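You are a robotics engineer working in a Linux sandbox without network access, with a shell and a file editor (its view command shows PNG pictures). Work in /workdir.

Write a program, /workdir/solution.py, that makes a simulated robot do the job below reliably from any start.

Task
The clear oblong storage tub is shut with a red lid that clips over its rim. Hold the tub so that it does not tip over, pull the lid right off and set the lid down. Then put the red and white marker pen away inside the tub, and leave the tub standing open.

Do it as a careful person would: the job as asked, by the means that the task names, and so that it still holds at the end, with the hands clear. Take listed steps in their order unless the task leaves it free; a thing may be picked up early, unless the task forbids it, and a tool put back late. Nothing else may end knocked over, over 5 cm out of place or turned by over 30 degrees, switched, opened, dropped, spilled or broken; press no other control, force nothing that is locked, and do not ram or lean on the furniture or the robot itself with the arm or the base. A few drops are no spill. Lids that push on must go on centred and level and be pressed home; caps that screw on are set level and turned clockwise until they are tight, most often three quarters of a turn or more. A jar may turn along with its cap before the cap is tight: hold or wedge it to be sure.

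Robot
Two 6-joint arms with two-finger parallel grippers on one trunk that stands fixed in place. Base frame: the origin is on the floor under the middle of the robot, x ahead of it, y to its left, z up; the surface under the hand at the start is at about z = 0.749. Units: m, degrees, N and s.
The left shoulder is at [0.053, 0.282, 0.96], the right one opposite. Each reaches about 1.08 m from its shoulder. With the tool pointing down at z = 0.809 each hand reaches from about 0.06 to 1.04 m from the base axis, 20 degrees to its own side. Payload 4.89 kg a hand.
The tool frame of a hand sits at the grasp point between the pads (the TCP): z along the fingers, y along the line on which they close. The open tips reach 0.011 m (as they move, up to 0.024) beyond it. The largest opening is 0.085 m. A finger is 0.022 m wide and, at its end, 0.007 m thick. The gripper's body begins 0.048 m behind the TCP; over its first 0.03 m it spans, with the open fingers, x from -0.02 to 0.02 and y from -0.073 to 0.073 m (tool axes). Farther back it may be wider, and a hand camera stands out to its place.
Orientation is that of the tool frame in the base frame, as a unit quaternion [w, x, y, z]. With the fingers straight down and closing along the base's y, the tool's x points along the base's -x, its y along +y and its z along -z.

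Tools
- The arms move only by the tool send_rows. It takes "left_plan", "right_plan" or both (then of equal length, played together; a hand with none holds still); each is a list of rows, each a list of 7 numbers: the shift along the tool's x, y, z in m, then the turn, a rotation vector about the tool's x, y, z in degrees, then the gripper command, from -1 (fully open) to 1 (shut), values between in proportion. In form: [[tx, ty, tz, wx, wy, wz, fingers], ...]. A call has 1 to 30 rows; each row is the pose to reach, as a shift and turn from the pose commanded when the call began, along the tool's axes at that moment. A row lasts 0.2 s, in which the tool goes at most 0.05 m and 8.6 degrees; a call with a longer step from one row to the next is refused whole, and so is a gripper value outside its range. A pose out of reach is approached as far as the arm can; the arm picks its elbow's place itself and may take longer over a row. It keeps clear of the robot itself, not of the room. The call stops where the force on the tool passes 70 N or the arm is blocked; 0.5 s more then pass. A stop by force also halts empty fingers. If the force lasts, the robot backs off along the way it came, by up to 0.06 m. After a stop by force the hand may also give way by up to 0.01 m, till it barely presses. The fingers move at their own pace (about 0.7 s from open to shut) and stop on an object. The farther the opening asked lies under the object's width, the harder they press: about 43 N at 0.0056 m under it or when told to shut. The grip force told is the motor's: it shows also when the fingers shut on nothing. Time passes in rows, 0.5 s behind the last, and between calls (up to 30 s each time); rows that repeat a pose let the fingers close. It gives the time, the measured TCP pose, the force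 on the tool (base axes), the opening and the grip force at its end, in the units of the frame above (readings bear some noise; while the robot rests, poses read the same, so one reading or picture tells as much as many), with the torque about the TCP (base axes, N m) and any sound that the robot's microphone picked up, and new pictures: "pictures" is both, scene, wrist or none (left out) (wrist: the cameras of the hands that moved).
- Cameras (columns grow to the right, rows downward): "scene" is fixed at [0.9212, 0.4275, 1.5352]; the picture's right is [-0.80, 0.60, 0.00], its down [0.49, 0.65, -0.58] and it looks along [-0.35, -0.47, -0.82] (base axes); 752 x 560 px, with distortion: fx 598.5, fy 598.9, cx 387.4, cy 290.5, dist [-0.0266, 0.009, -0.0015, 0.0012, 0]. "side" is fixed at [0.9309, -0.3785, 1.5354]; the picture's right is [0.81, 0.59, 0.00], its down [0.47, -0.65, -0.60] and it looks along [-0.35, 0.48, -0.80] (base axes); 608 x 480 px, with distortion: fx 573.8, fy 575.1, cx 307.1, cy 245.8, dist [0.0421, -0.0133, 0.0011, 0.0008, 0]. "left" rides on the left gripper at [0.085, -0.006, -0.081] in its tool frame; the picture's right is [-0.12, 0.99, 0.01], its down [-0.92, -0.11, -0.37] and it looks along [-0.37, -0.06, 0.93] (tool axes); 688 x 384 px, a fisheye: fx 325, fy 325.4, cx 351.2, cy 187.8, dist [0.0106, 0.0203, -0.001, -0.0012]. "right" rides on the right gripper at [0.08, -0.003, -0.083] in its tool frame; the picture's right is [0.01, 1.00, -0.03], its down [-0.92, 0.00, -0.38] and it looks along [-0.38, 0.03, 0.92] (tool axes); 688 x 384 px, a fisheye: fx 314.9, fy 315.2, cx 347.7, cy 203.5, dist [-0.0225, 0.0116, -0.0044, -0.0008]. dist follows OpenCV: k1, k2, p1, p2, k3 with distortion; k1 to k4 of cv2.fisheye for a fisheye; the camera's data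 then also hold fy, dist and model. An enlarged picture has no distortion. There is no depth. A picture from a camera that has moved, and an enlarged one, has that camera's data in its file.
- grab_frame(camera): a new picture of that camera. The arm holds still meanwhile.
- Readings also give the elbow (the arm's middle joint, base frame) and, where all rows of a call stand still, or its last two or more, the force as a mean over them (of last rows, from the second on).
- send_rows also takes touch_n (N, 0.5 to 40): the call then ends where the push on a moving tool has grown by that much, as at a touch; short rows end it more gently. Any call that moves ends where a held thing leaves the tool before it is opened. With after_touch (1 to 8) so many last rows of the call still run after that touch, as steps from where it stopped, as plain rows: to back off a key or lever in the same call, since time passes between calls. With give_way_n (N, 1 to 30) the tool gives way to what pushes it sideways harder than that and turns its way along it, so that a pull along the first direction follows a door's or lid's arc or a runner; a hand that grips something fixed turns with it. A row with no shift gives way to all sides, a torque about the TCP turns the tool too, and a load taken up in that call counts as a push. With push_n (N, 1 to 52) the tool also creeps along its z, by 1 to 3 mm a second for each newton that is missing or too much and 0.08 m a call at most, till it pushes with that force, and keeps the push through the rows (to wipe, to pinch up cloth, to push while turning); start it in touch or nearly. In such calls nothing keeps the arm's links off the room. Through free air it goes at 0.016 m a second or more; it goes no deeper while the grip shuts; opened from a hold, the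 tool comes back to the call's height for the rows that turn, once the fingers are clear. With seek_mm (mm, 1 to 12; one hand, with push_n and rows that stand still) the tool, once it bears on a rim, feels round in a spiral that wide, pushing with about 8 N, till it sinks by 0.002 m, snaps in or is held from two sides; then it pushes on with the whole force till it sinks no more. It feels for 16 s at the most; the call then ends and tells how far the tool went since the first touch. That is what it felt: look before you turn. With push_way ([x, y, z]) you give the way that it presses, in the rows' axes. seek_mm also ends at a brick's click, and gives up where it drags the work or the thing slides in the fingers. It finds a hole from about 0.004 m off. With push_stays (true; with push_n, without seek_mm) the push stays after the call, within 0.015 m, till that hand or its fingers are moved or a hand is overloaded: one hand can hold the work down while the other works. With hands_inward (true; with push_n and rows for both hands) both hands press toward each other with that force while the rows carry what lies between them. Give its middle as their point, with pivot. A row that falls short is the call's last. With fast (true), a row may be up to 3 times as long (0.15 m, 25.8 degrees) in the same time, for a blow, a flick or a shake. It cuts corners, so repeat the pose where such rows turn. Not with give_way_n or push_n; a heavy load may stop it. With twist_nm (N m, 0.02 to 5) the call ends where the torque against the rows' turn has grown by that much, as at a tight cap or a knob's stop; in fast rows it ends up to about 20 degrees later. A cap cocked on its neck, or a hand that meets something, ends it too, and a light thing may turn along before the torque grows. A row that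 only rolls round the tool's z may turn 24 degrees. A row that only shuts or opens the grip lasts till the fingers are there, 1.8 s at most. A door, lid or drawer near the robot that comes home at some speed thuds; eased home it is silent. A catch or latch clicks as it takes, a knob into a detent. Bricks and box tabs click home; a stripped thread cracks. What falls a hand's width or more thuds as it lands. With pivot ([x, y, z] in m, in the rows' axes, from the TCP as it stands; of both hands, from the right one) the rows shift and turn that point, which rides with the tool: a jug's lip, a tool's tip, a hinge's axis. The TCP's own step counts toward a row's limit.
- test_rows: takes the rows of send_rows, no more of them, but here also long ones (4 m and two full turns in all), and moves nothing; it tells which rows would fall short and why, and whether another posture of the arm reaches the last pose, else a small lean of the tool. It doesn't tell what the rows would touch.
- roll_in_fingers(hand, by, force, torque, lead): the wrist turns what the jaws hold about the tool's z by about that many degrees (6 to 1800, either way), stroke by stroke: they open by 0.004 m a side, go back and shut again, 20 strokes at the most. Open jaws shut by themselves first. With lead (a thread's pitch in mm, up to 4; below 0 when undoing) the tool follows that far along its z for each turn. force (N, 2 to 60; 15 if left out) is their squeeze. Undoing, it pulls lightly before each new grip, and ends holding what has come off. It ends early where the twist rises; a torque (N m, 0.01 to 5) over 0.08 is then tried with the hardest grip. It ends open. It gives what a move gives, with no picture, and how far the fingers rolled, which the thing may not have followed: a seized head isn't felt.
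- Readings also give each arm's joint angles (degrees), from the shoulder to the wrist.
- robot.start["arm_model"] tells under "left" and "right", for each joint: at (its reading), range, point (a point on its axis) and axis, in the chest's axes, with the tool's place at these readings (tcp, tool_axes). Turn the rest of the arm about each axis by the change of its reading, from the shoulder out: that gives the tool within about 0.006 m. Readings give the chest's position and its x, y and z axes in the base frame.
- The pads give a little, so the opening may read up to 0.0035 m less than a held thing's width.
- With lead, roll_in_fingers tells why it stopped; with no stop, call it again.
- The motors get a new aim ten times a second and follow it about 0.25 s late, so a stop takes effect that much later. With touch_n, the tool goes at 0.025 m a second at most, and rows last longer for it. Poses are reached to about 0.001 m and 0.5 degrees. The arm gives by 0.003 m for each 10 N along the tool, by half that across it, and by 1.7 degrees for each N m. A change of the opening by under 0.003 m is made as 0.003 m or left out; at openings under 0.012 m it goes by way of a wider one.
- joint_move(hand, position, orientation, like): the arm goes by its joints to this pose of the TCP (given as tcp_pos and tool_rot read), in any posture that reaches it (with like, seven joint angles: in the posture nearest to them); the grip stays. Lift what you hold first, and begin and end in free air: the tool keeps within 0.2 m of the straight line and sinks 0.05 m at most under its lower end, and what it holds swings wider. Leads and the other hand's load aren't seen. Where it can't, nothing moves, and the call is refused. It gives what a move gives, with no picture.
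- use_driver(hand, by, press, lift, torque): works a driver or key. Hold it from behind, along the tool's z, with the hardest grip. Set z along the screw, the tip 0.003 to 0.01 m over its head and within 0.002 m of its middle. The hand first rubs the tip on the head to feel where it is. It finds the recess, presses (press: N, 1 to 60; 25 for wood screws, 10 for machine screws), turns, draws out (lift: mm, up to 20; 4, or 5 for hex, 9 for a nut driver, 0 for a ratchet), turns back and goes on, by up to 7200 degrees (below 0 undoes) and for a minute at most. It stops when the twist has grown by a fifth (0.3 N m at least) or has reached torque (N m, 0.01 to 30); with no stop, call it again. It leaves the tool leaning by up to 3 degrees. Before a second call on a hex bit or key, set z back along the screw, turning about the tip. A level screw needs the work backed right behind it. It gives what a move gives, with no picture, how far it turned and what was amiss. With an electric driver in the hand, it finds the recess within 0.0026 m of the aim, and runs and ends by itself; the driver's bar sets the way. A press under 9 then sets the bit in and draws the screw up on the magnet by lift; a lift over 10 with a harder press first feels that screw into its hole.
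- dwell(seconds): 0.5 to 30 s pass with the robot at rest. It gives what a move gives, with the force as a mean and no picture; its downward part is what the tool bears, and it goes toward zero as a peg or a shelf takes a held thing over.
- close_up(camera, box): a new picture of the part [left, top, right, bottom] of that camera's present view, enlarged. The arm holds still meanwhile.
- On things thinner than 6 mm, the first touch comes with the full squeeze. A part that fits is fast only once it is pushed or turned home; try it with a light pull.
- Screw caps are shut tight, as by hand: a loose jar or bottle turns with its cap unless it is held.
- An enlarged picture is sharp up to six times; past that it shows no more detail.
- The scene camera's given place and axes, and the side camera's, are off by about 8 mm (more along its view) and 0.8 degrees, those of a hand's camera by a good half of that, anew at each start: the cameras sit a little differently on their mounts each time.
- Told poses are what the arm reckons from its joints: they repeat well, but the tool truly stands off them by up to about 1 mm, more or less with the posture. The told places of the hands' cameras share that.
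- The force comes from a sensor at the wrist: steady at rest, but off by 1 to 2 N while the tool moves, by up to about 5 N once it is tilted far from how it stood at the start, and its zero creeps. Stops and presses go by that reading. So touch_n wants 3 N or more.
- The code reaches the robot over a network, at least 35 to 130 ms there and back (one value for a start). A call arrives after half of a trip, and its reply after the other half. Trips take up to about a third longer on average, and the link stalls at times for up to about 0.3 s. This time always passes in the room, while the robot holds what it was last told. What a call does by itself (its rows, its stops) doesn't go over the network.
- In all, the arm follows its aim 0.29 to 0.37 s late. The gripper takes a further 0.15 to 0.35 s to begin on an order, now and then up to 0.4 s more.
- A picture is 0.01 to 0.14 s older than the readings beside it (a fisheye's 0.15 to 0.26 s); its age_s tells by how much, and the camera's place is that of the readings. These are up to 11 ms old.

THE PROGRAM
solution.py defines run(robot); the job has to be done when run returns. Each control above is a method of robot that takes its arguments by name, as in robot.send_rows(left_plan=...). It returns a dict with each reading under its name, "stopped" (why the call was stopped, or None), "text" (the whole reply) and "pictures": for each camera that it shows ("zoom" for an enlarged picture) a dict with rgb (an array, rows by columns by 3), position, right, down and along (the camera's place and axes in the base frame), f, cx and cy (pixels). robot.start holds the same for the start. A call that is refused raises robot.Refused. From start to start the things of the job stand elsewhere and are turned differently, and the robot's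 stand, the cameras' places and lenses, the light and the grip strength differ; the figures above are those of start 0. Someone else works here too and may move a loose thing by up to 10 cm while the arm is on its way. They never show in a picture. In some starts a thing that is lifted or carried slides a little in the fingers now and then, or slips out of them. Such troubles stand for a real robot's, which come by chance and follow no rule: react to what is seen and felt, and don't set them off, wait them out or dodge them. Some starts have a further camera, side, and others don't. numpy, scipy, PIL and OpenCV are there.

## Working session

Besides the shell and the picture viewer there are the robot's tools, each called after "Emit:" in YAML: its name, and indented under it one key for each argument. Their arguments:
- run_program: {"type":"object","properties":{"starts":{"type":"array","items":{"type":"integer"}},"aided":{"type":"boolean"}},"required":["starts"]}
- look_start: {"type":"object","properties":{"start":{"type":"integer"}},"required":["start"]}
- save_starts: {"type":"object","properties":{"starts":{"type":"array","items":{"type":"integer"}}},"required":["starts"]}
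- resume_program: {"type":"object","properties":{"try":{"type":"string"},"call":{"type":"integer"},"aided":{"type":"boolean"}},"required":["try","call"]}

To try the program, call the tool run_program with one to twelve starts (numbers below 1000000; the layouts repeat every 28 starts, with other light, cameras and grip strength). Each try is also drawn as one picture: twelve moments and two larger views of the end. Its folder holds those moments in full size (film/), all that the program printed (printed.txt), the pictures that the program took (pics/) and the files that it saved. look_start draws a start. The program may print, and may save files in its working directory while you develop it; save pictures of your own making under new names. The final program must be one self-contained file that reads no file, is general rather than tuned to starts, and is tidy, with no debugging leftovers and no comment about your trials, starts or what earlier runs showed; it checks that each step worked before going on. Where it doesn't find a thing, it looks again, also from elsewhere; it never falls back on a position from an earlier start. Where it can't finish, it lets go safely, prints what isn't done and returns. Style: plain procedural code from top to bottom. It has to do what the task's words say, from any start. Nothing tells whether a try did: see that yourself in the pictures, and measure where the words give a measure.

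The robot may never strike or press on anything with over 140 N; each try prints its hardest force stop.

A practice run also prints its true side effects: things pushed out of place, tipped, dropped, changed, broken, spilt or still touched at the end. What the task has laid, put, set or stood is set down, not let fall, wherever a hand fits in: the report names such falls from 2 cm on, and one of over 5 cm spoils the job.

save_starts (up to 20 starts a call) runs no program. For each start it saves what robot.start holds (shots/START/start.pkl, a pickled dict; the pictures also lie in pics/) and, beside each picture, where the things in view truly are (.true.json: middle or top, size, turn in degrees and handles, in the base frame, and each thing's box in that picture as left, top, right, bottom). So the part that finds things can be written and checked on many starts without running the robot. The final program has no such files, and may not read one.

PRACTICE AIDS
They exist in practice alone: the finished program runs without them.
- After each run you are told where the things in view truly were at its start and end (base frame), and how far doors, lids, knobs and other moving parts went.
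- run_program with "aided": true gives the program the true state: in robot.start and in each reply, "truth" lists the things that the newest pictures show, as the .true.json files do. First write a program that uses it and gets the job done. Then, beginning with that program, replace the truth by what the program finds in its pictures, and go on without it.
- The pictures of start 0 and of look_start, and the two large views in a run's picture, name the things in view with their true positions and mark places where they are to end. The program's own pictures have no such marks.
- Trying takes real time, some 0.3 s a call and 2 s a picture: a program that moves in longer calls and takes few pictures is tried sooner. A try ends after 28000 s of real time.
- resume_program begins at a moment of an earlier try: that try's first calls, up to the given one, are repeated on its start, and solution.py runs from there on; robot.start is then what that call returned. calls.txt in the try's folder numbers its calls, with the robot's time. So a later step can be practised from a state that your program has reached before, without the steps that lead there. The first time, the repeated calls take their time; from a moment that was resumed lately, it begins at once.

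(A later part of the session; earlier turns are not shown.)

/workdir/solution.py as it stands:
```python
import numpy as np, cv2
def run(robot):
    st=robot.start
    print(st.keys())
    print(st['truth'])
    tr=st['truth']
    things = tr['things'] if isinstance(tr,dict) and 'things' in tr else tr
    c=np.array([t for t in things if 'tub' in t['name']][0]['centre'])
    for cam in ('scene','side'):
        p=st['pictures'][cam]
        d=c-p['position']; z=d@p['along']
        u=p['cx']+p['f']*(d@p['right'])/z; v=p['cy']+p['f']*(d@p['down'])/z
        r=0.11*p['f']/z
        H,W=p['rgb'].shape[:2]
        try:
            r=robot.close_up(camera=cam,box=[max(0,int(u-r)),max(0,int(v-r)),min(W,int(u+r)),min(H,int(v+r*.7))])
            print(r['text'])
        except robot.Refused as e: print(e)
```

Emit:
run_program:
  starts: [5,4,9]
  aided: true

```text
start 5: the program ran to its end; ended at 0 s after 2 calls; force stops 0; side effects: none; picture: runs/002_start5/film.png
truly, at the start (base frame, m): trimmings tub middle [0.851, 0.104, 0.776], turned -55.0 degrees; marker pen middle [0.639, -0.099, 0.755], turned -84.0 degrees; small spray bottle trigger middle [0.779, -0.252, 0.926], turned to -0.0 degrees (shut 0.0, open 20.0); small spray bottle middle [0.777, -0.282, 0.858], turned -92.0 degrees; box lid middle [0.879, -0.185, 0.839], turned -127.0 degrees; gift box middle [0.879, -0.185, 0.792], turned -127.0 degrees; hand vacuum power button middle [0.542, -0.55, 0.898], slid to -0.0 (shut 0.0, open 0.002); hand vacuum middle [0.598, -0.493, 0.822], turned -134.0 degrees; lid middle [0.851, 0.104, 0.805], turned -55.0 degrees; kitchen scale tare button middle [0.78, -0.473, 0.765], slid to -0.0 (shut 0.0, open 0.002)
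truly, at the end (base frame, m): trimmings tub middle [0.851, 0.104, 0.776], turned -55.0 degrees; marker pen middle [0.639, -0.099, 0.755], turned -84.0 degrees; small spray bottle trigger middle [0.779, -0.252, 0.926], turned to -0.0 degrees (shut 0.0, open 20.0); small spray bottle middle [0.777, -0.282, 0.858], turned -92.0 degrees; box lid middle [0.879, -0.185, 0.839], turned -127.0 degrees; gift box middle [0.879, -0.185, 0.792], turned -127.0 degrees; hand vacuum power button middle [0.542, -0.55, 0.898], slid to -0.0 (shut 0.0, open 0.002); hand vacuum middle [0.598, -0.493, 0.822], turned -134.0 degrees; lid middle [0.851, 0.104, 0.805], turned -55.0 degrees; kitchen scale tare button middle [0.78, -0.473, 0.765], slid to -0.0 (shut 0.0, open 0.002)
truly, parts that move: small spray bottle trigger turns from 0 (shut) to 20 (open) degrees: -0 at the start, -0 to -0 on the way, -0 at the end; hand vacuum power button slides from 0 (shut) to 2 (open) mm: -0 at the start, -0 to -0 on the way, -0 at the end; kitchen scale tare button slides from 0 (shut) to 2 (open) mm: -0 at the start, -0 to -0 on the way, -0 at the end
dict_keys(['stopped', 'text', 't', 'left_tcp_pos', 'left_tool_rot', 'left_force', 'left_torque', 'left_width', 'left_finger_force', 'left_joint angles', 'left_elbow', 'right_tcp_pos', 'right_tool_rot', 'right_force', 'right_torque', 'right_width', 'right_finger_force', 'right_joint angles', 'right_elbow', 'chest position', 'chest axes', 'truth', 'pictures', 'arm_model'])
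[{'name': 'trimmings tub', 'centre': [0.851, 0.104, 0.776], 'size': [0.162, 0.09, 0.061], 'yaw': -55.0, 'tilt': 0, 'foot_top_z': [0.746, 0.806]}, {'name': 'marker pen', 'centre': [0.639, -0.099, 0.755], 'size': [0.135, 0.02, 0.018], 'yaw': -84.0, 'tilt': 0, 'foot_top_z': [0.746, 0.764]}, {'name': 'small spray bottle trigger', 'centre': [0.779, -0.252, 0.926], 'handles': [[0.779, -0.245, 0.921]], 'moves': 'turns', 'axis': [-1.0, 0.04, 0.0], 'pivot': [0.778, -0.256, 0.949], 'now': -0.0, 'shut_open': [0.0, 20.0]}, {'name': 'small spray bottle', 'centre': [0.777, -0.282, 0.858], 'size': [0.099, 0.052, 0.225], 'yaw': -92.0, 'tilt': 0, 'foot_top_z': [0.746, 0.97]}, {'name': 'box lid', 'centre': [0.879, -0.185, 0.839], 'size': [0.134, 0.134, 0.05], 'yaw': -127.0, 'tilt': 0, 'foot_top_z': [0.814, 0.864]}, {'name': 'gift box', 'centre': [0.879, -0.185, 0.792], 'size': [0.126, 0.126, 0.093], 'yaw': -127.0, 'tilt': 0, 'foot_top_z': [0.746, 0.839]}, {'name': 'hand vacuum power button', 'centre': [0.542, -0.55, 0.898], 'handles': [[0.542, -0.55, 0.9]], 'moves': 'slides', 'axis': [-0.01, -0.01, -1.0], 'now': -0.0, 'shut_open': [0.0, 0.002]}, {'name': 'hand vacuum', 'centre': [0.598, -0.493, 0.822], 'size': [0.381, 0.104, 0.154], 'yaw': -134.0, 'tilt': 1, 'foot_top_z': [0.742, 0.901], 'handles': [[0.512, -0.581, 0.884]]}, {'name': 'lid', 'centre': [0.851, 0.104, 0.805], 'size': [0.17, 0.098, 0.017], 'yaw': -55.0, 'tilt': 0, 'foot_top_z': [0.797, 0.813]}, {'name': 'kitchen scale tare button', 'centre': [0.78, -0.473, 0.765], 'handles': [[0.78, -0.473, 0.766]], 'moves': 'slides', 'axis': [0.0, 0.0, -1.0], 'now': -0.0, 'shut_open': [0.0, 0.002]}]
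4.02 times; it has an f, cx and cy of its own
3.37 times; it has an f, cx and cy of its own

start 4: the program ran to its end; ended at 0 s after 2 calls; force stops 0; side effects: none; picture: runs/002_start4/film.png
truly, at the start (base frame, m): trimmings tub middle [0.873, 0.081, 0.779], turned -50.0 degrees; marker pen middle [0.754, -0.098, 0.758], turned 5.0 degrees; small spray bottle trigger middle [0.721, -0.29, 0.929], turned to -0.0 degrees (shut 0.0, open 20.0); small spray bottle middle [0.742, -0.312, 0.861], turned -46.0 degrees; hand vacuum power button middle [0.512, -0.552, 0.901], slid to -0.0 (shut 0.0, open 0.002); box lid middle [0.881, -0.229, 0.842], turned -118.0 degrees; hand vacuum middle [0.582, -0.513, 0.825], turned -151.0 degrees; gift box middle [0.881, -0.229, 0.796], turned -118.0 degrees; kitchen scale tare button middle [0.769, -0.506, 0.768], slid to -0.0 (shut 0.0, open 0.002)
truly, at the end (base frame, m): trimmings tub middle [0.873, 0.081, 0.779], turned -50.0 degrees; marker pen middle [0.754, -0.098, 0.758], turned 5.0 degrees; small spray bottle trigger middle [0.721, -0.29, 0.929], turned to -0.0 degrees (shut 0.0, open 20.0); small spray bottle middle [0.742, -0.312, 0.861], turned -46.0 degrees; hand vacuum power button middle [0.512, -0.552, 0.901], slid to -0.0 (shut 0.0, open 0.002); box lid middle [0.881, -0.229, 0.842], turned -118.0 degrees; hand vacuum middle [0.582, -0.513, 0.825], turned -151.0 degrees; gift box middle [0.881, -0.229, 0.796], turned -118.0 degrees; kitchen scale tare button middle [0.769, -0.506, 0.768], slid to -0.0 (shut 0.0, open 0.002)
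truly, parts that move: small spray bottle trigger turns from 0 (shut) to 20 (open) degrees: -0 at the start, -0 to -0 on the way, -0 at the end; hand vacuum power button slides from 0 (shut) to 2 (open) mm: -0 at the start, -0 to -0 on the way, -0 at the end; kitchen scale tare button slides from 0 (shut) to 2 (open) mm: -0 at the start, -0 to -0 on the way, -0 at the end
dict_keys(['stopped', 'text', 't', 'left_tcp_pos', 'left_tool_rot', 'left_force', 'left_torque', 'left_width', 'left_finger_force', 'left_joint angles', 'left_elbow', 'right_tcp_pos', 'right_tool_rot', 'right_force', 'right_torque', 'right_width', 'right_finger_force', 'right_joint angles', 'right_elbow', 'chest position', 'chest axes', 'truth', 'pictures', 'arm_model'])
[{'name': 'trimmings tub', 'centre': [0.873, 0.081, 0.779], 'size': [0.162, 0.09, 0.061], 'yaw': -50.0, 'tilt': 0, 'foot_top_z': [0.749, 0.81]}, {'name': 'marker pen', 'centre': [0.754, -0.098, 0.758], 'size': [0.135, 0.02, 0.018], 'yaw': 5.0, 'tilt': 0, 'foot_top_z': [0.749, 0.767]}, {'name': 'small spray bottle trigger', 'centre': [0.721, -0.29, 0.929], 'handles': [[0.716, -0.285, 0.924]], 'moves': 'turns', 'axis': [-0.72, -0.7, 0.0], 'pivot': [0.724, -0.293, 0.952], 'now': -0.0, 'shut_open': [0.0, 20.0]}, {'name': 'small spray bottle', 'centre': [0.742, -0.312, 0.861], 'size': [0.099, 0.052, 0.225], 'yaw': -46.0, 'tilt': 0, 'foot_top_z': [0.749, 0.974]}, {'name': 'hand vacuum power button', 'centre': [0.512, -0.552, 0.901], 'handles': [[0.512, -0.552, 0.903]], 'moves': 'slides', 'axis': [-0.01, -0.01, -1.0], 'now': -0.0, 'shut_open': [0.0, 0.002]}, {'name': 'box lid', 'centre': [0.881, -0.229, 0.842], 'size': [0.134, 0.134, 0.05], 'yaw': -118.0, 'tilt': 0, 'foot_top_z': [0.817, 0.867]}, {'name': 'hand vacuum', 'centre': [0.582, -0.513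, 0.825], 'size': [0.381, 0.104, 0.154], 'yaw': -151.0, 'tilt': 1, 'foot_top_z': [0.745, 0.905], 'handles': [[0.474, -0.573, 0.887]]}, {'name': 'gift box', 'centre': [0.881, -0.229, 0.796], 'size': [0.126, 0.126, 0.093], 'yaw': -118.0, 'tilt': 0, 'foot_top_z': [0.749, 0.842]}, {'name': 'kitchen scale tare button', 'centre': [0.769, -0.506, 0.768], 'handles': [[0.769, -0.506, 0.77]], 'moves': 'slides', 'axis': [0.0, 0.0, -1.0], 'now': -0.0, 'shut_open': [0.0, 0.002]}]
4.60 times; it has an f, cx and cy of its own
3.74 times; it has an f, cx and cy of its own

start 9: the program ran to its end; ended at 0 s after 2 calls; force stops 0; side effects: none; picture: runs/002_start9/film.png
truly, at the start (base frame, m): trimmings tub middle [0.572, 0.601, 0.771], turned -3.0 degrees; marker pen middle [0.584, 0.317, 0.75], turned -7.0 degrees; lid middle [0.572, 0.601, 0.8], turned -3.0 degrees; hand vacuum power button middle [0.729, -0.086, 0.893], slid to -0.0 (shut 0.0, open 0.002); small spray bottle trigger middle [0.73, 0.269, 0.921], turned to -0.0 degrees (shut 0.0, open 20.0); hand vacuum middle [0.709, -0.009, 0.817], turned -76.0 degrees; small spray bottle middle [0.755, 0.252, 0.853], turned -33.0 degrees
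truly, at the end (base frame, m): trimmings tub middle [0.572, 0.601, 0.771], turned -3.0 degrees; marker pen middle [0.584, 0.317, 0.75], turned -7.0 degrees; lid middle [0.572, 0.601, 0.8], turned -3.0 degrees; hand vacuum power button middle [0.729, -0.086, 0.893], slid to -0.0 (shut 0.0, open 0.002); small spray bottle trigger middle [0.73, 0.269, 0.921], turned to -0.0 degrees (shut 0.0, open 20.0); hand vacuum middle [0.709, -0.009, 0.817], turned -76.0 degrees; small spray bottle middle [0.755, 0.252, 0.853], turned -33.0 degrees
truly, parts that move: hand vacuum power button slides from 0 (shut) to 2 (open) mm: -0 at the start, -0 to -0 on the way, -0 at the end; small spray bottle trigger turns from 0 (shut) to 20 (open) degrees: -0 at the start, -0 to -0 on the way, -0 at the end
dict_keys(['stopped', 'text', 't', 'left_tcp_pos', 'left_tool_rot', 'left_force', 'left_torque', 'left_width', 'left_finger_force', 'left_joint angles', 'left_elbow', 'right_tcp_pos', 'right_tool_rot', 'right_force', 'right_torque', 'right_width', 'right_finger_force', 'right_joint angles', 'right_elbow', 'chest position', 'chest axes', 'truth', 'pictures', 'arm_model'])
[{'name': 'trimmings tub', 'centre': [0.572, 0.601, 0.771], 'size': [0.162, 0.09, 0.061], 'yaw': -3.0, 'tilt': 0, 'foot_top_z': [0.741, 0.801]}, {'name': 'marker pen', 'centre': [0.584, 0.317, 0.75], 'size': [0.135, 0.02, 0.018], 'yaw': -7.0, 'tilt': 0, 'foot_top_z': [0.741, 0.759]}, {'name': 'lid', 'centre': [0.572, 0.601, 0.8], 'size': [0.17, 0.098, 0.017], 'yaw': -3.0, 'tilt': 0, 'foot_top_z': [0.792, 0.808]}, {'name': 'hand vacuum power button', 'centre': [0.729, -0.086, 0.893], 'handles': [[0.729, -0.086, 0.895]], 'moves': 'slides', 'axis': [0.0, -0.02, -1.0], 'now': -0.0, 'shut_open': [0.0, 0.002]}, {'name': 'small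 spray bottle trigger', 'centre': [0.73, 0.269, 0.921], 'handles': [[0.724, 0.272, 0.916]], 'moves': 'turns', 'axis': [-0.55, -0.84, 0.0], 'pivot': [0.733, 0.266, 0.944], 'now': -0.0, 'shut_open': [0.0, 20.0]}, {'name': 'hand vacuum', 'centre': [0.709, -0.009, 0.817], 'size': [0.381, 0.104, 0.154], 'yaw': -76.0, 'tilt': 1, 'foot_top_z': [0.737, 0.896], 'handles': [[0.739, -0.128, 0.879]]}, {'name': 'small spray bottle', 'centre': [0.755, 0.252, 0.853], 'size': [0.099, 0.052, 0.225], 'yaw': -33.0, 'tilt': 0, 'foot_top_z': [0.741, 0.965]}]
4.19 times; it has an f, cx and cy of its own
3.61 times; it has an f, cx and cy of its own
```

```bash
cd /workdir; ls runs/002_start5 runs/002_start5/pics; cat > mont.py <<'E'
import sys,cv2,numpy as np
out,cols,w=sys.argv[1],int(sys.argv[2]),int(sys.argv[3])
ims=[]
for f in sys.argv[4:]:
    i=cv2.imread(f); i=cv2.resize(i,(w,int(i.shape[0]*w/i.shape[1])),interpolation=cv2.INTER_AREA if w<i.shape[1] else cv2.INTER_CUBIC)
    cv2.putText(i,f.replace('runs/','').replace('pics/',''),(3,12),0,0.42,(0,255,0),1); ims.append(i)
h=max(i.shape[0] for i in ims)
ims=[np.pad(i,((0,h-i.shape[0]),(0,0),(0,0))) for i in ims]
while len(ims)%cols: ims.append(ims[0]*0)
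cv2.imwrite(out,np.vstack([np.hstack(ims[k:k+cols]) for k in range(0,len(ims),cols)]))
E
python3 mont.py m0.png 3 600 runs/002_start*/pics/*zoom*.png
```

```text
runs/002_start5:
calls.txt
film
film.png
pics
printed.txt
solution.py

runs/002_start5/pics:
000_left.json
000_left.png
000_right.json
000_right.png
000_scene.json
000_scene.png
000_side.json
000_side.png
001_zoom.json
001_zoom.png
002_zoom.json
002_zoom.png
```

View /workdir/m0.png

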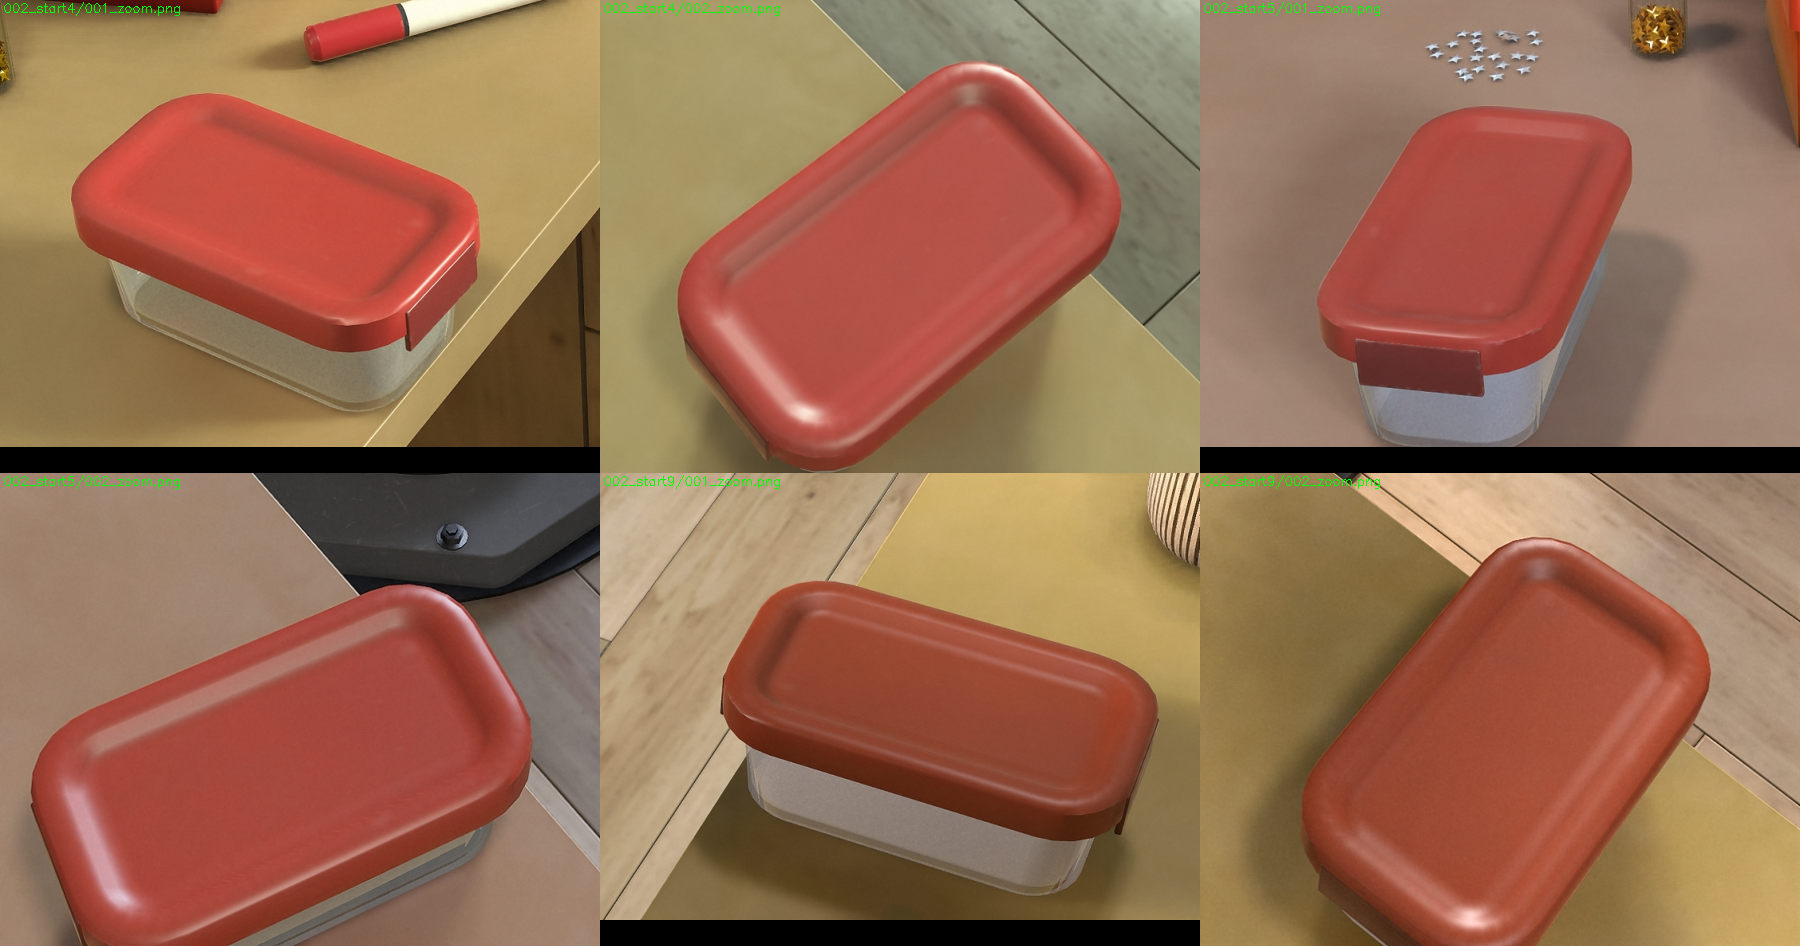

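```bash
cd /workdir; cat > lib0.py <<'E'
import numpy as np, cv2
from scipy.spatial.transform import Rotation as Rot
UP=np.array([0,0,1.0])
S={}
def begin(robot):
    S['robot']=robot; S['now']=robot.start
    S['grip']={h:(1.0 if robot.start[h+'_finger_force']>5 else 1-2*robot.start[h+'_width']/0.085) for h in('left','right')}
def pose(h):
    r=S['now']; w,x,y,z=r[h+'_tool_rot']
    return np.array(r[h+'_tcp_pos']),Rot.from_quat([x,y,z,w]).as_matrix()
def unit(v): v=np.array(v,float); return v/np.linalg.norm(v)
def heading(d): return np.array([np.cos(np.radians(d)),np.sin(np.radians(d)),0])
def frame(z,x):
    z=unit(z); x=unit(x-z*(x@z)); return np.column_stack([x,np.cross(z,x),z])
def cmd(w): return float(np.clip(1-2*w/0.085,-1,1))
def show(tag=''):
    r=S['now']
    print(tag,'t',r['t'],'stop',r['stopped'])
    for h in('left','right'): print('    ',h,r[h+'_tcp_pos'],'F',r[h+'_force'],'T',r[h+'_torque'],'w',r[h+'_width'],r[h+'_finger_force'],r[h+'_joint angles'])
    for l in r['text'].split('\n'):
        if not l.startswith(('left_','right_','chest','t:','truth')): print('    |',l[:300])
def rows(h,p,R,step=0.04,turn=8):
    p0,R0=pose(h)
    d=R0.T@(p-p0); w=np.degrees(Rot.from_matrix(R0.T@R).as_rotvec())
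    n=int(max(1,np.ceil(np.linalg.norm(d)/step),np.ceil(np.linalg.norm(w)/turn)))
    return [[*map(float,d*k/n),*map(float,w*k/n),S['grip'][h]] for k in range(1,n+1)]
def move(h,p,R=None,step=0.04,turn=8,**kw):
    if R is None: R=pose(h)[1]
    while True:
        rs=rows(h,np.array(p),R,step,turn)
        S['now']=S['robot'].send_rows(**{h+'_plan':rs[:30]},**kw)
        if len(rs)<=30 or S['now']['stopped']: return S['now']
def grip(h,w):
    S['grip'][h]=cmd(w)
    S['now']=S['robot'].send_rows(**{h+'_plan':[[0,0,0,0,0,0,S['grip'][h]]]*2})
def truth(name,r=None):
    for t in (r or S['robot'].start)['truth']:
        if t['name']==name: return t
E
cat lib0.py > solution.py; cat >> solution.py <<'E'
def run(robot):
    begin(robot)
    t=truth('trimmings tub'); z0=t['foot_top_z'][0]; c=np.array([*t['centre'][:2],z0]); a=heading(t['yaw']); b=np.cross(UP,a)
    R=frame(a,UP)
    move('left',c-a*0.25+UP*0.2,R); show('left level')
    move('left',c-a*0.19+UP*(-0.05),R); show('left low')
    robot.grab_frame(camera='left')
    r=robot.close_up(camera='left',box=[230,0,470,140])
    print({k:v for k,v in r['pictures']['zoom'].items() if k!='rgb'}, r['pictures']['zoom']['rgb'].shape, r.keys())
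    move('left',c-a*0.28+UP*(0.05),R)
    Rr=frame(-UP,-b)
    move('right',c+UP*0.27,Rr); show('right above')
    robot.grab_frame(camera='right')
    move('right',c+UP*0.15,Rr); show('right above')
    robot.grab_frame(camera='right')
    grip('right',0)
    for off in (0,0.05,0.058,0.066,0.074,0.082):
        move('right',c+UP*0.1+a*off,Rr)
        move('right',c+UP*0.06+a*off,Rr,step=0.002,touch_n=3); 
        p=pose('right')[0]-c
        print('probe',off,p@a,p@b,p[2],S['now']['right_force'],S['now']['stopped'])
        move('right',c+UP*0.1+a*off,Rr)
    move('right',c+UP*0.1-b*0.12,Rr)
    move('right',c+UP*0.04-b*0.12,Rr)
    move('right',c+UP*0.0-b*0.12,Rr,step=0.002,touch_n=3); show('table'); print(pose('right')[0]-c)
    move('right',c+UP*0.2-b*0.12,Rr)
E
```

```text
(no output)
```

Emit:
run_program:
  starts: [5]
  aided: true

```text
start 5: the program crashed; ended at 0 s after 1 calls; force stops 0; side effects: none; picture: runs/003_start5/film.png
truly, at the start (base frame, m): trimmings tub middle [0.851, 0.104, 0.776], turned -55.0 degrees; marker pen middle [0.639, -0.099, 0.755], turned -84.0 degrees; small spray bottle trigger middle [0.779, -0.252, 0.926], turned to -0.0 degrees (shut 0.0, open 20.0); small spray bottle middle [0.777, -0.282, 0.858], turned -92.0 degrees; box lid middle [0.879, -0.185, 0.839], turned -127.0 degrees; gift box middle [0.879, -0.185, 0.792], turned -127.0 degrees; hand vacuum power button middle [0.542, -0.55, 0.898], slid to -0.0 (shut 0.0, open 0.002); hand vacuum middle [0.598, -0.493, 0.822], turned -134.0 degrees; lid middle [0.851, 0.104, 0.805], turned -55.0 degrees; kitchen scale tare button middle [0.78, -0.473, 0.765], slid to -0.0 (shut 0.0, open 0.002)
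truly, at the end (base frame, m): trimmings tub middle [0.851, 0.104, 0.776], turned -55.0 degrees; marker pen middle [0.639, -0.099, 0.755], turned -84.0 degrees; small spray bottle trigger middle [0.779, -0.252, 0.926], turned to -0.0 degrees (shut 0.0, open 20.0); small spray bottle middle [0.777, -0.282, 0.858], turned -92.0 degrees; box lid middle [0.879, -0.185, 0.839], turned -127.0 degrees; gift box middle [0.879, -0.185, 0.792], turned -127.0 degrees; hand vacuum power button middle [0.542, -0.55, 0.898], slid to -0.0 (shut 0.0, open 0.002); hand vacuum middle [0.598, -0.493, 0.822], turned -134.0 degrees; lid middle [0.851, 0.104, 0.805], turned -55.0 degrees; kitchen scale tare button middle [0.78, -0.473, 0.765], slid to -0.0 (shut 0.0, open 0.002)
truly, parts that move: small spray bottle trigger turns from 0 (shut) to 20 (open) degrees: -0 at the start, -0 to -0 on the way, -0 at the end; hand vacuum power button slides from 0 (shut) to 2 (open) mm: -0 at the start, -0 to -0 on the way, -0 at the end; kitchen scale tare button slides from 0 (shut) to 2 (open) mm: -0 at the start, -0 to -0 on the way, -0 at the end
Traceback (most recent call last):
  File "solution.py", line 43, in run
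    move('left',c-a*0.25+UP*0.2,R); show('left level')
    ~~~~^^^^^^^^^^^^^^^^^^^^^^^^^^
  File "solution.py", line 31, in move
    S['now']=S['robot'].send_rows(**{h+'_plan':rs[:30]},**kw)
             ~~~~~~~~~~~~~~~~~~~~^^^^^^^^^^^^^^^^^^^^^^^^^^^^
Refused: -1.0070588235294116 is not a number from -1 to 1
```

```bash
cd /workdir; sed -i "s/1-2\*robot.start\[h+'_width'\]\/0.085/cmd(robot.start[h+'_width'])/" lib0.py; cat > kin.py <<'E'
from scipy.optimize import least_squares
def fk(model,q,chest=np.array([0,0,0.96])):
    R=np.eye(3); t=np.zeros(3); pts=[]
    for k in range(7):
        pt=np.array(model['point'][k]); ax=np.array(model['axis'][k])
        pts.append(R@pt+t+chest)
        Rk=Rot.from_rotvec(ax*np.radians(q[k]-model['at'][k])).as_matrix()
        t=t+R@(pt-Rk@pt); R=R@Rk
    return R@np.array(model['tcp'])+t+chest, R@np.array(model['tool_axes']).T, np.array(pts)
def ik(model,p,R,q0):
    q=np.array(q0,float)
    for it in range(60):
        P,Q,pts=fk(model,q)
        e=np.r_[p-P,0.3*Rot.from_matrix(R@Q.T).as_rotvec()]
        if np.linalg.norm(e)<2e-4: return q
        J=np.zeros((6,7))
        for k in (0,1,3,4,5,6):
            d=q.copy(); d[k]+=0.1; P2,Q2,_=fk(model,d)
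            J[:,k]=np.r_[P2-P,0.3*Rot.from_matrix(Q2@Q.T).as_rotvec()]*10
        dq=J.T@np.linalg.solve(J@J.T+1e-8*np.eye(6),e)
        q+=dq*min(1,20/abs(dq).max())
    return None
def allik(model,p,R):
    out=[]
    for w1 in (0,100,200):
      for w2 in (90,-90):
        q=ik(model,p,R,[0,20,0,90,w1,w2,0])
        if q is None: continue
        lo=np.array(model['range']).mean(1)-180
        q=(q-lo)%360+lo
        if not any(abs(q-o).max()<2 for o in out): out.append(q)
    return out
E
cat lib0.py kin.py > t.py; cat >> t.py <<'E'
import pickle,tr
np.set_printoptions(precision=3,suppress=True,linewidth=200)
for s in range(14):
    st=pickle.load(open(f'shots/{s}/start.pkl','rb')); t=tr.truth(s)['trimmings tub']
    c=np.array([*t['centre'][:2],t['foot_top_z'][0]]); a=heading(t['yaw'])
    for tilt in (0,20):
        R=frame(a-UP*np.tan(np.radians(tilt)),UP); p=c-a*0.055+UP*0.025
        m=st['arm_model']['left']
        for q in allik(m,p,R): print(s,t['yaw'],tilt,q.round(),(fk(m,q)[2][4]-c)@np.column_stack([a,np.cross(UP,a),UP]))
E
python3 t.py
```

```text
0 -57.0 0 [-11.  58.   0.  84.  52. -22.   0.] [-0.415  0.047  0.125]
0 -57.0 0 [-11.  82.   0.  71. 243.  22. 180.] [-0.415  0.047 -0.075]
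0 -57.0 20 [-10.  65.   0.  92. 203.  30. 141.] [-0.426 -0.013  0.035]
0 -57.0 20 [-10.  60.   0.  68.  -5. -30. -39.] [-0.373  0.112  0.181]
1 -35.0 0 [  3.  55.   0.  91.  56. -58.   0.] [-0.364  0.108  0.125]
1 -35.0 0 [  3.  79.   0.  78. 247.  58. 180.] [-0.364  0.108 -0.075]
1 -35.0 0 [   3.   79.    0.   78.  247.   58. -180.] [-0.364  0.108 -0.075]
1 -35.0 20 [  4.  66.   0.  90. 224.  61. 168.] [-0.382  0.088  0.016]
1 -35.0 20 [  4.  52.   0.  81.  20. -61. -12.] [-0.315  0.129  0.2  ]
2 -57.0 0 [-20.  60.   0.  77.  48. -13.   0.] [-0.421  0.027  0.125]
2 -57.0 0 [ -20.   83.    0.   64.  237.   13. -180.] [-0.421  0.028 -0.075]
2 -57.0 20 [-19.  62.   0.  90. 186.  24. 126.] [-0.426 -0.051  0.053]
2 -57.0 20 [-19.  67.   0.  55. -25. -24. -54.] [-0.386  0.112  0.163]
3 -47.0 0 [-15.  53.   0.  97.  59. -28.   0.] [-0.41   0.059  0.125]
3 -47.0 0 [ -15.   77.    0.   84.  252.   28. -180.] [-0.41   0.059 -0.075]
3 -47.0 0 [-15.  77.   0.  84. 252.  28. 180.] [-0.41   0.059 -0.075]
3 -47.0 20 [-14.  62.   0. 101. 216.  35. 148.] [-0.423  0.009  0.028]
3 -47.0 20 [-14.  52.   0.  84.   9. -35. -32.] [-0.364  0.114  0.188]
4 -50.0 0 [ -2.  60.   0.  81.  50. -38.  -0.] [-0.397  0.078  0.125]
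4 -50.0 0 [  -2.   83.    0.   67.  240.   38. -180.] [-0.397  0.078 -0.075]
4 -50.0 0 [ -2.  83.   0.  67. 240.  38. 180.] [-0.397  0.078 -0.075]
4 -50.0 20 [ -1.  68.   0.  84. 212.  43. 157.] [-0.413  0.041  0.021]
4 -50.0 20 [ -1.  59.   0.  68.   7. -43. -23.] [-0.35   0.119  0.194]
5 -55.0 0 [ -6.  59.   0.  82.  51. -29.   0.] [-0.408  0.062  0.125]
5 -55.0 0 [  -6.   83.    0.   69.  241.   29. -180.] [-0.408  0.062 -0.075]
5 -55.0 0 [ -6.  83.   0.  69. 241.  29. 180.] [-0.408  0.062 -0.075]
5 -55.0 20 [ -5.  67.   0.  87. 209.  36. 150.] [-0.421  0.014  0.027]
5 -55.0 20 [ -5.  60.   0.  68.   2. -36. -30.] [-0.362  0.115  0.189]
6 -59.0 0 [ -9.  57.   0.  88.  55. -22.  -0.] [-0.415  0.048  0.125]
6 -59.0 0 [ -9.  81.   0.  75. 245.  22. 180.] [-0.415  0.048 -0.075]
6 -59.0 20 [ -8.  64.   0.  95. 206.  30. 142.] [-0.426 -0.012  0.034]
6 -59.0 20 [ -8.  58.   0.  72.  -2. -30. -38.] [-0.372  0.112  0.181]
7 -25.0 0 [  0.  53.   0.  95.  59. -65.  -0.] [-0.35   0.115  0.125]
7 -25.0 0 [  0.  78.   0.  83. 251.  65. 180.] [-0.35   0.115 -0.075]
7 -25.0 20 [  1.  66.   0.  94. 228.  68. 171.] [-0.368  0.101  0.015]
7 -25.0 20 [  1.  50.   0.  86.  24. -68.  -9.] [-0.3    0.131  0.201]
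8 -48.0 0 [ -5.  55.   0.  89.  54. -37.  -0.] [-0.399  0.076  0.125]
8 -48.0 0 [  -5.   79.    0.   76.  245.   37. -180.] [-0.399  0.076 -0.075]
8 -48.0 0 [ -5.  79.   0.  76. 245.  37. 180.] [-0.399  0.076 -0.075]
8 -48.0 20 [ -4.  65.   0.  92. 216.  42. 156.] [-0.414  0.038  0.022]
8 -48.0 20 [ -4.  54.   0.  76.  10. -42. -24.] [-0.351  0.118  0.194]
9 -3.0 0 [-70.  46.   0. 141.  97. -17.  -0.] [-0.418  0.038  0.125]
9 -3.0 0 [ -70.   81.    0.  123.  -66.   17. -180.] [-0.418  0.038 -0.075]
9 -3.0 20 [-67.  68.   0. 142. 254.  28. 137.] [-0.427 -0.024  0.039]
9 -3.0 20 [-67.  37.   0. 130.  31. -28. -43.] [-0.377  0.112  0.177]
10 -50.0 0 [  5.  60.   0.  78.  48. -45.   0.] [-0.386  0.09   0.125]
10 -50.0 0 [   5.   83.    0.   65.  238.   45. -180.] [-0.386  0.09  -0.075]
10 -50.0 20 [  6.  69.   0.  80. 212.  49. 162.] [-0.403  0.061  0.018]
10 -50.0 20 [  6.  60.   0.  65.   8. -49. -18.] [-0.338  0.123  0.197]
11 -60.0 0 [ -9.  58.   0.  83.  51. -21.   0.] [-0.415  0.046  0.125]
11 -60.0 0 [  -9.   81.    0.   71.  242.   21. -180.] [-0.415  0.046 -0.075]
11 -60.0 20 [ -7.  64.   0.  91. 202.  30. 141.] [-0.426 -0.014  0.035]
11 -60.0 20 [ -7.  60.   0.  66.  -7. -30. -39.] [-0.373  0.112  0.18 ]
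12 -42.0 0 [-13.  54.   0.  93.  56. -35.   0.] [-0.401  0.073  0.125]
12 -42.0 0 [ -13.   78.    0.   81.  248.   35. -180.] [-0.401  0.073 -0.075]
12 -42.0 20 [-12.  64.   0.  96. 218.  41. 155.] [-0.416  0.033  0.023]
12 -42.0 20 [-12.  52.   0.  81.  11. -41. -25.] [-0.354  0.117  0.193]
13 -45.0 0 [ -3.  56.   0.  88.  55. -42.   0.] [-0.392  0.085  0.125]
13 -45.0 0 [  -3.   80.    0.   75.  246.   42. -180.] [-0.392  0.085 -0.075]
13 -45.0 0 [ -3.  80.   0.  76. 246.  42. 180.] [-0.392  0.085 -0.075]
13 -45.0 20 [ -2.  67.   0.  90. 219.  47. 160.] [-0.407  0.052  0.019]
13 -45.0 20 [ -2.  55.   0.  77.  14. -47. -20.] [-0.343  0.121  0.196]
```

```bash
cd /workdir; cat >> lib0.py <<'E'
def jmove(h,p,R,like):
    x,y,z,w=Rot.from_matrix(R).as_quat()
    S['now']=S['robot'].joint_move(hand=h,position=[*map(float,p)],orientation=[float(w),float(x),float(y),float(z)],like=like)
E
cat lib0.py > solution.py; cat >> solution.py <<'E'
def run(robot):
    begin(robot)
    t=truth('trimmings tub'); z0=t['foot_top_z'][0]; c=np.array([*t['centre'][:2],z0]); a=heading(t['yaw']); b=np.cross(UP,a)
    R=frame(a,UP)
    jmove('left',c-a*0.25+UP*0.2,R,[0,50,0,80,40,-40,0]); show('left level')
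    move('left',c-a*0.19+UP*(-0.045),R); show('left low')
    robot.grab_frame(camera='left')
    r=robot.close_up(camera='left',box=[270,0,470,140])
    print({k:v for k,v in r['pictures']['zoom'].items() if k!='rgb'}, r['pictures']['zoom']['rgb'].shape, r.keys())
    move('left',c-a*0.28+UP*(0.05),R)
    Rr=frame(-UP,-b)
    move('right',c+UP*0.27,Rr); show('right above')
    robot.grab_frame(camera='right')
    move('right',c+UP*0.15,Rr); show('right above')
    robot.grab_frame(camera='right')
    grip('right',0)
    for off in (0,0.05,0.058,0.066,0.074,0.082):
        move('right',c+UP*0.11+a*off,Rr)
        move('right',c+UP*0.06+a*off,Rr,step=0.002,touch_n=3); 
        p=pose('right')[0]-c
        print('probe',off,p@a,p@b,p[2],S['now']['right_force'],S['now']['stopped'])
        move('right',c+UP*0.11+a*off,Rr)
    move('right',c+UP*0.11-b*0.12,Rr)
    move('right',c+UP*0.04-b*0.12,Rr)
    move('right',c+UP*0.0-b*0.12,Rr,step=0.002,touch_n=3); show('table'); print(pose('right')[0]-c)
    move('right',c+UP*0.2-b*0.12,Rr)
E
```

```text
(no output)
```

Emit:
run_program:
  starts: [5]
  aided: true

```text
start 5: the program ran to its end; ended at 59 s after 38 calls; force stops 0; side effects: none; picture: runs/004_start5/film.png
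truly, at the start (base frame, m): trimmings tub middle [0.851, 0.104, 0.776], turned -55.0 degrees; marker pen middle [0.639, -0.099, 0.755], turned -84.0 degrees; small spray bottle trigger middle [0.779, -0.252, 0.926], turned to -0.0 degrees (shut 0.0, open 20.0); small spray bottle middle [0.777, -0.282, 0.858], turned -92.0 degrees; box lid middle [0.879, -0.185, 0.839], turned -127.0 degrees; gift box middle [0.879, -0.185, 0.792], turned -127.0 degrees; hand vacuum power button middle [0.542, -0.55, 0.898], slid to -0.0 (shut 0.0, open 0.002); hand vacuum middle [0.598, -0.493, 0.822], turned -134.0 degrees; lid middle [0.851, 0.104, 0.805], turned -55.0 degrees; kitchen scale tare button middle [0.78, -0.473, 0.765], slid to -0.0 (shut 0.0, open 0.002)
truly, at the end (base frame, m): trimmings tub middle [0.84, 0.091, 0.776], turned -66.0 degrees; marker pen middle [0.639, -0.099, 0.755], turned -84.0 degrees; lid middle [0.84, 0.091, 0.805], turned -66.0 degrees; box lid middle [0.879, -0.185, 0.839], turned -127.0 degrees; small spray bottle trigger middle [0.779, -0.252, 0.926], turned to -0.0 degrees (shut 0.0, open 20.0); gift box middle [0.879, -0.185, 0.792], turned -127.0 degrees; gold sequin jar cap middle [0.989, -0.117, 0.819], turned -90.0 degrees; gold sequin jar middle [0.989, -0.117, 0.784], turned -90.0 degrees; small spray bottle middle [0.777, -0.282, 0.858], turned -92.0 degrees; ball of twine middle [1.07, 0.233, 0.783], turned -175.0 degrees; pom-pom dish middle [1.028, -0.244, 0.769], turned -103.0 degrees
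truly, parts that move: small spray bottle trigger turns from 0 (shut) to 20 (open) degrees: -0 at the start, -0 to -0 on the way, -0 at the end; hand vacuum power button slides from 0 (shut) to 2 (open) mm: -0 at the start, -0 to -0 on the way, -0 at the end; kitchen scale tare button slides from 0 (shut) to 2 (open) mm: -0 at the start, -0 to -0 on the way, -0 at the end; glue gun trigger slides from 0 (shut) to 11 (open) mm: -0 at the start, -0 to -0 on the way, -0 at the end; glue gun power key slides from 0 (shut) to 2 (open) mm: -0 at the start, -0 to -0 on the way, -0 at the end
0.0 [-28.2, 47.4, 0.0, 105.6, 60.1, -6.8, -3.1]
     right [0.7954, 0.0479, 1.0169] F [0.1, -0.4, 0.0] T [0.06, 0.03, 0.01] w 0.0853 0.1 [23.5, 67.3, 0.0, 2.6, 70.1, 89.7, -4.3]
    | right hand out of reach, approached as far as the arm can: row 9 (row 9: joint 3 at its end (1 is at the shoulder); short by 0.04 m and 4.0 degrees)
    | right joints allow a turn about the tool's z of: [180.0, -170.0]
right above t 10.4 stop None
     left [0.6901, 0.3329, 0.7968] F [-2.3, -4.7, -0.7] T [-0.11, -0.05, 0.71] w 0.0853 0.0 [-28.2, 47.4, 0.0, 105.6, 60.1, -6.8, -3.1]
     right [0.7992, 0.0519, 1.0055] F [0.5, -0.2, 0.1] T [0.04, 0.08, -0.01] w 0.0853 0.1 [23.7, 68.9, 0.0, 1.1, 70.3, 89.7, -5.0]
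    | right hand out of reach, approached as far as the arm can: row 1 (row 1: joint 3 at its end (1 is at the shoulder); short by 0.024 m and 1.0 degrees)
    | right joints allow a turn about the tool's z of: [180.0, -170.0]
probe 0 0.002339510743970479 -0.025077015162870687 0.1038 [-0.1, -0.1, 0.6] None
probe 0.05 0.016356953276847264 -0.02231815582656945 0.09189999999999998 [-0.1, 0.5, 0.6] None
probe 0.058 0.026007652392803643 -0.021262690728482483 0.08820000000000006 [0.0, 0.4, 0.1] None
probe 0.066 0.034085307575167055 -0.021059007752177186 0.08779999999999999 [-0.2, 1.4, 2.1] None
probe 0.074 0.04004106995372921 -0.021444876240271565 0.08820000000000006 [-0.2, -0.1, 0.8] stopped in row 3 (right hand): the force on the tool changed by as much as was asked; the commanded pose now lies on the row's line, as far along as the tool got
probe 0.082 0.04543166842333651 -0.021068780322363423 0.0877 [-0.5, 1.2, 1.9] stopped in row 4 (right hand): the force on the tool changed by as much as was asked; the commanded pose now lies on the row's line, as far along as the tool got
table t 57.3 stop stopped in row 11 (right hand): the force on the tool changed by as much as was asked; the commanded pose now lies on the row's line, as far along as the tool got
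     left [0.69, 0.3329, 0.7969] F [-3.1, -4.9, -1.0] T [-0.15, -0.07, 0.82] w 0.0853 0.0 [-28.2, 47.4, 0.0, 105.6, 60.1, -6.8, -3.1]
     right [0.753, 0.0351, 0.7694] F [0.4, 0.2, 1.0] T [0.0, 0.02, -0.01] w 0.0 19.0 [24.0, 59.0, 0.0, 56.2, 115.1, 90.0, -10.7]
    | right joints allow a turn about the tool's z of: [180.0, -160.0]
    | stopped in row 11 (right hand): the force on the tool changed by as much as was asked; the commanded pose now lies on the row's line, as far along as the tool got
[-0.098  -0.0689  0.0234]
```

```bash
cd /workdir; head -c 2500 runs/004_start5/printed.txt; ls runs/004_start5/pics; python3 mont.py m0.png 2 900 runs/004_start5/pics/00[1-9]*.png
```

```text
left level t 2.9 stop None
     left [0.7075, 0.3084, 0.9453] F [-2.8, -5.0, -0.9] T [-0.14, -0.05, 0.81] w 0.0853 0.0 [-24.7, 31.2, 0.0, 104.1, 46.8, -10.3, 1.6]
     right [0.58, -0.171, 1.0248] F [0.1, -0.5, 0.1] T [0.08, 0.03, 0.01] w 0.0853 0.1 [12.1, 11.4, 0.0, 94.9, 106.4, 90.0, 12.1]
left low t 5.0 stop None
     left [0.7422, 0.2615, 0.7009] F [-2.3, -5.0, -0.9] T [-0.14, -0.05, 0.76] w 0.0853 0.0 [-18.4, 61.7, 0.0, 94.9, 65.9, -16.5, -0.9]
     right [0.5799, -0.1712, 1.0248] F [-0.2, -0.5, 0.0] T [0.08, -0.01, -0.01] w 0.0853 0.2 [12.1, 11.4, 0.0, 94.9, 106.4, 90.0, 12.1]
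    | left joints allow a turn about the tool's z of: [170.0, -170.0]
{'position': array([0.6977, 0.3269, 0.7789]), 'right': array([-0.8522, -0.5206, -0.0526]), 'down': array([-0.2029,  0.4214, -0.8838]), 'along': array([ 0.4823, -0.7425, -0.4647]), 'f': 946.5, 'cx': 219.3, 'cy': 741.5, 'age_s': 0.179} (688, 688, 3) dict_keys(['stopped', 'text', '2.90 times; it has an f, cx and cy of its own', 'truth', 'pictures'])
right above t 9.4 stop None
     left [0.69, 0.3331, 0.7968] F [-1.8, -4.7, -0.5] T [-0.08, -0.04, 0.66] w 0.0853 0.0 [-28.2, 47.4, 0.0, 105.6, 60.1, -6.8, -3.1]
     right [0.7954, 0.0479, 1.0169] F [0.1, -0.4, 0.0] T [0.06, 0.03, 0.01] w 0.0853 0.1 [23.5, 67.3, 0.0, 2.6, 70.1, 89.7, -4.3]
    | right hand out of reach, approached as far as the arm can: row 9 (row 9: joint 3 at its end (1 is at the shoulder); short by 0.04 m and 4.0 degrees)
    | right joints allow a turn about the tool's z of: [180.0, -170.0]
right above t 10.4 stop None
     left [0.6901, 0.3329, 0.7968] F [-2.3, -4.7, -0.7] T [-0.11, -0.05, 0.71] w 0.0853 0.0 [-28.2, 47.4, 0.0, 105.6, 60.1, -6.8, -3.1]
     right [0.7992, 0.0519, 1.0055] F [0.5, -0.2, 0.1] T [0.04, 0.08, -0.01] w 0.0853 0.1 [23.7, 68.9, 0.0, 1.1, 70.3, 89.7, -5.0]
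    | right hand out of reach, approached as far as the arm can: row 1 (row 1: joint 3 at its end (1 is at the shoulder); short by 0.024 m and 1.0 degrees)
    | right joints allow a turn about the tool's z of: [180.0, -170.0]
probe 0 0.002339510743970479 -0.025077015162870687 0.1038 [-0.1, -0.1, 0.6] None
probe 0.05 0.016356953276847264 -0.02231815582656945 0.09189999999999998 [-0.1, 0.5, 0.6] None
probe 0.058 0.026007652392803643 -0.021262690728482483 0.08820000000000006 [0.0, 0.4, 0.1] None
probe 0.066 0.034085307575167055 -0.021059007752177186 0.08779999999999999 [-0.2, 1.4, 2.1] None
probe 0.074 0.04004106995372921 -0.021444876240271565 0.08820000000000006 [-0.2, 000_left.json
000_left.png
000_right.json
000_right.png
000_scene.json
000_scene.png
000_side.json
000_side.png
003_left.json
003_left.png
005_zoom.json
005_zoom.png
008_right.json
008_right.png
011_right.json
011_right.png
```

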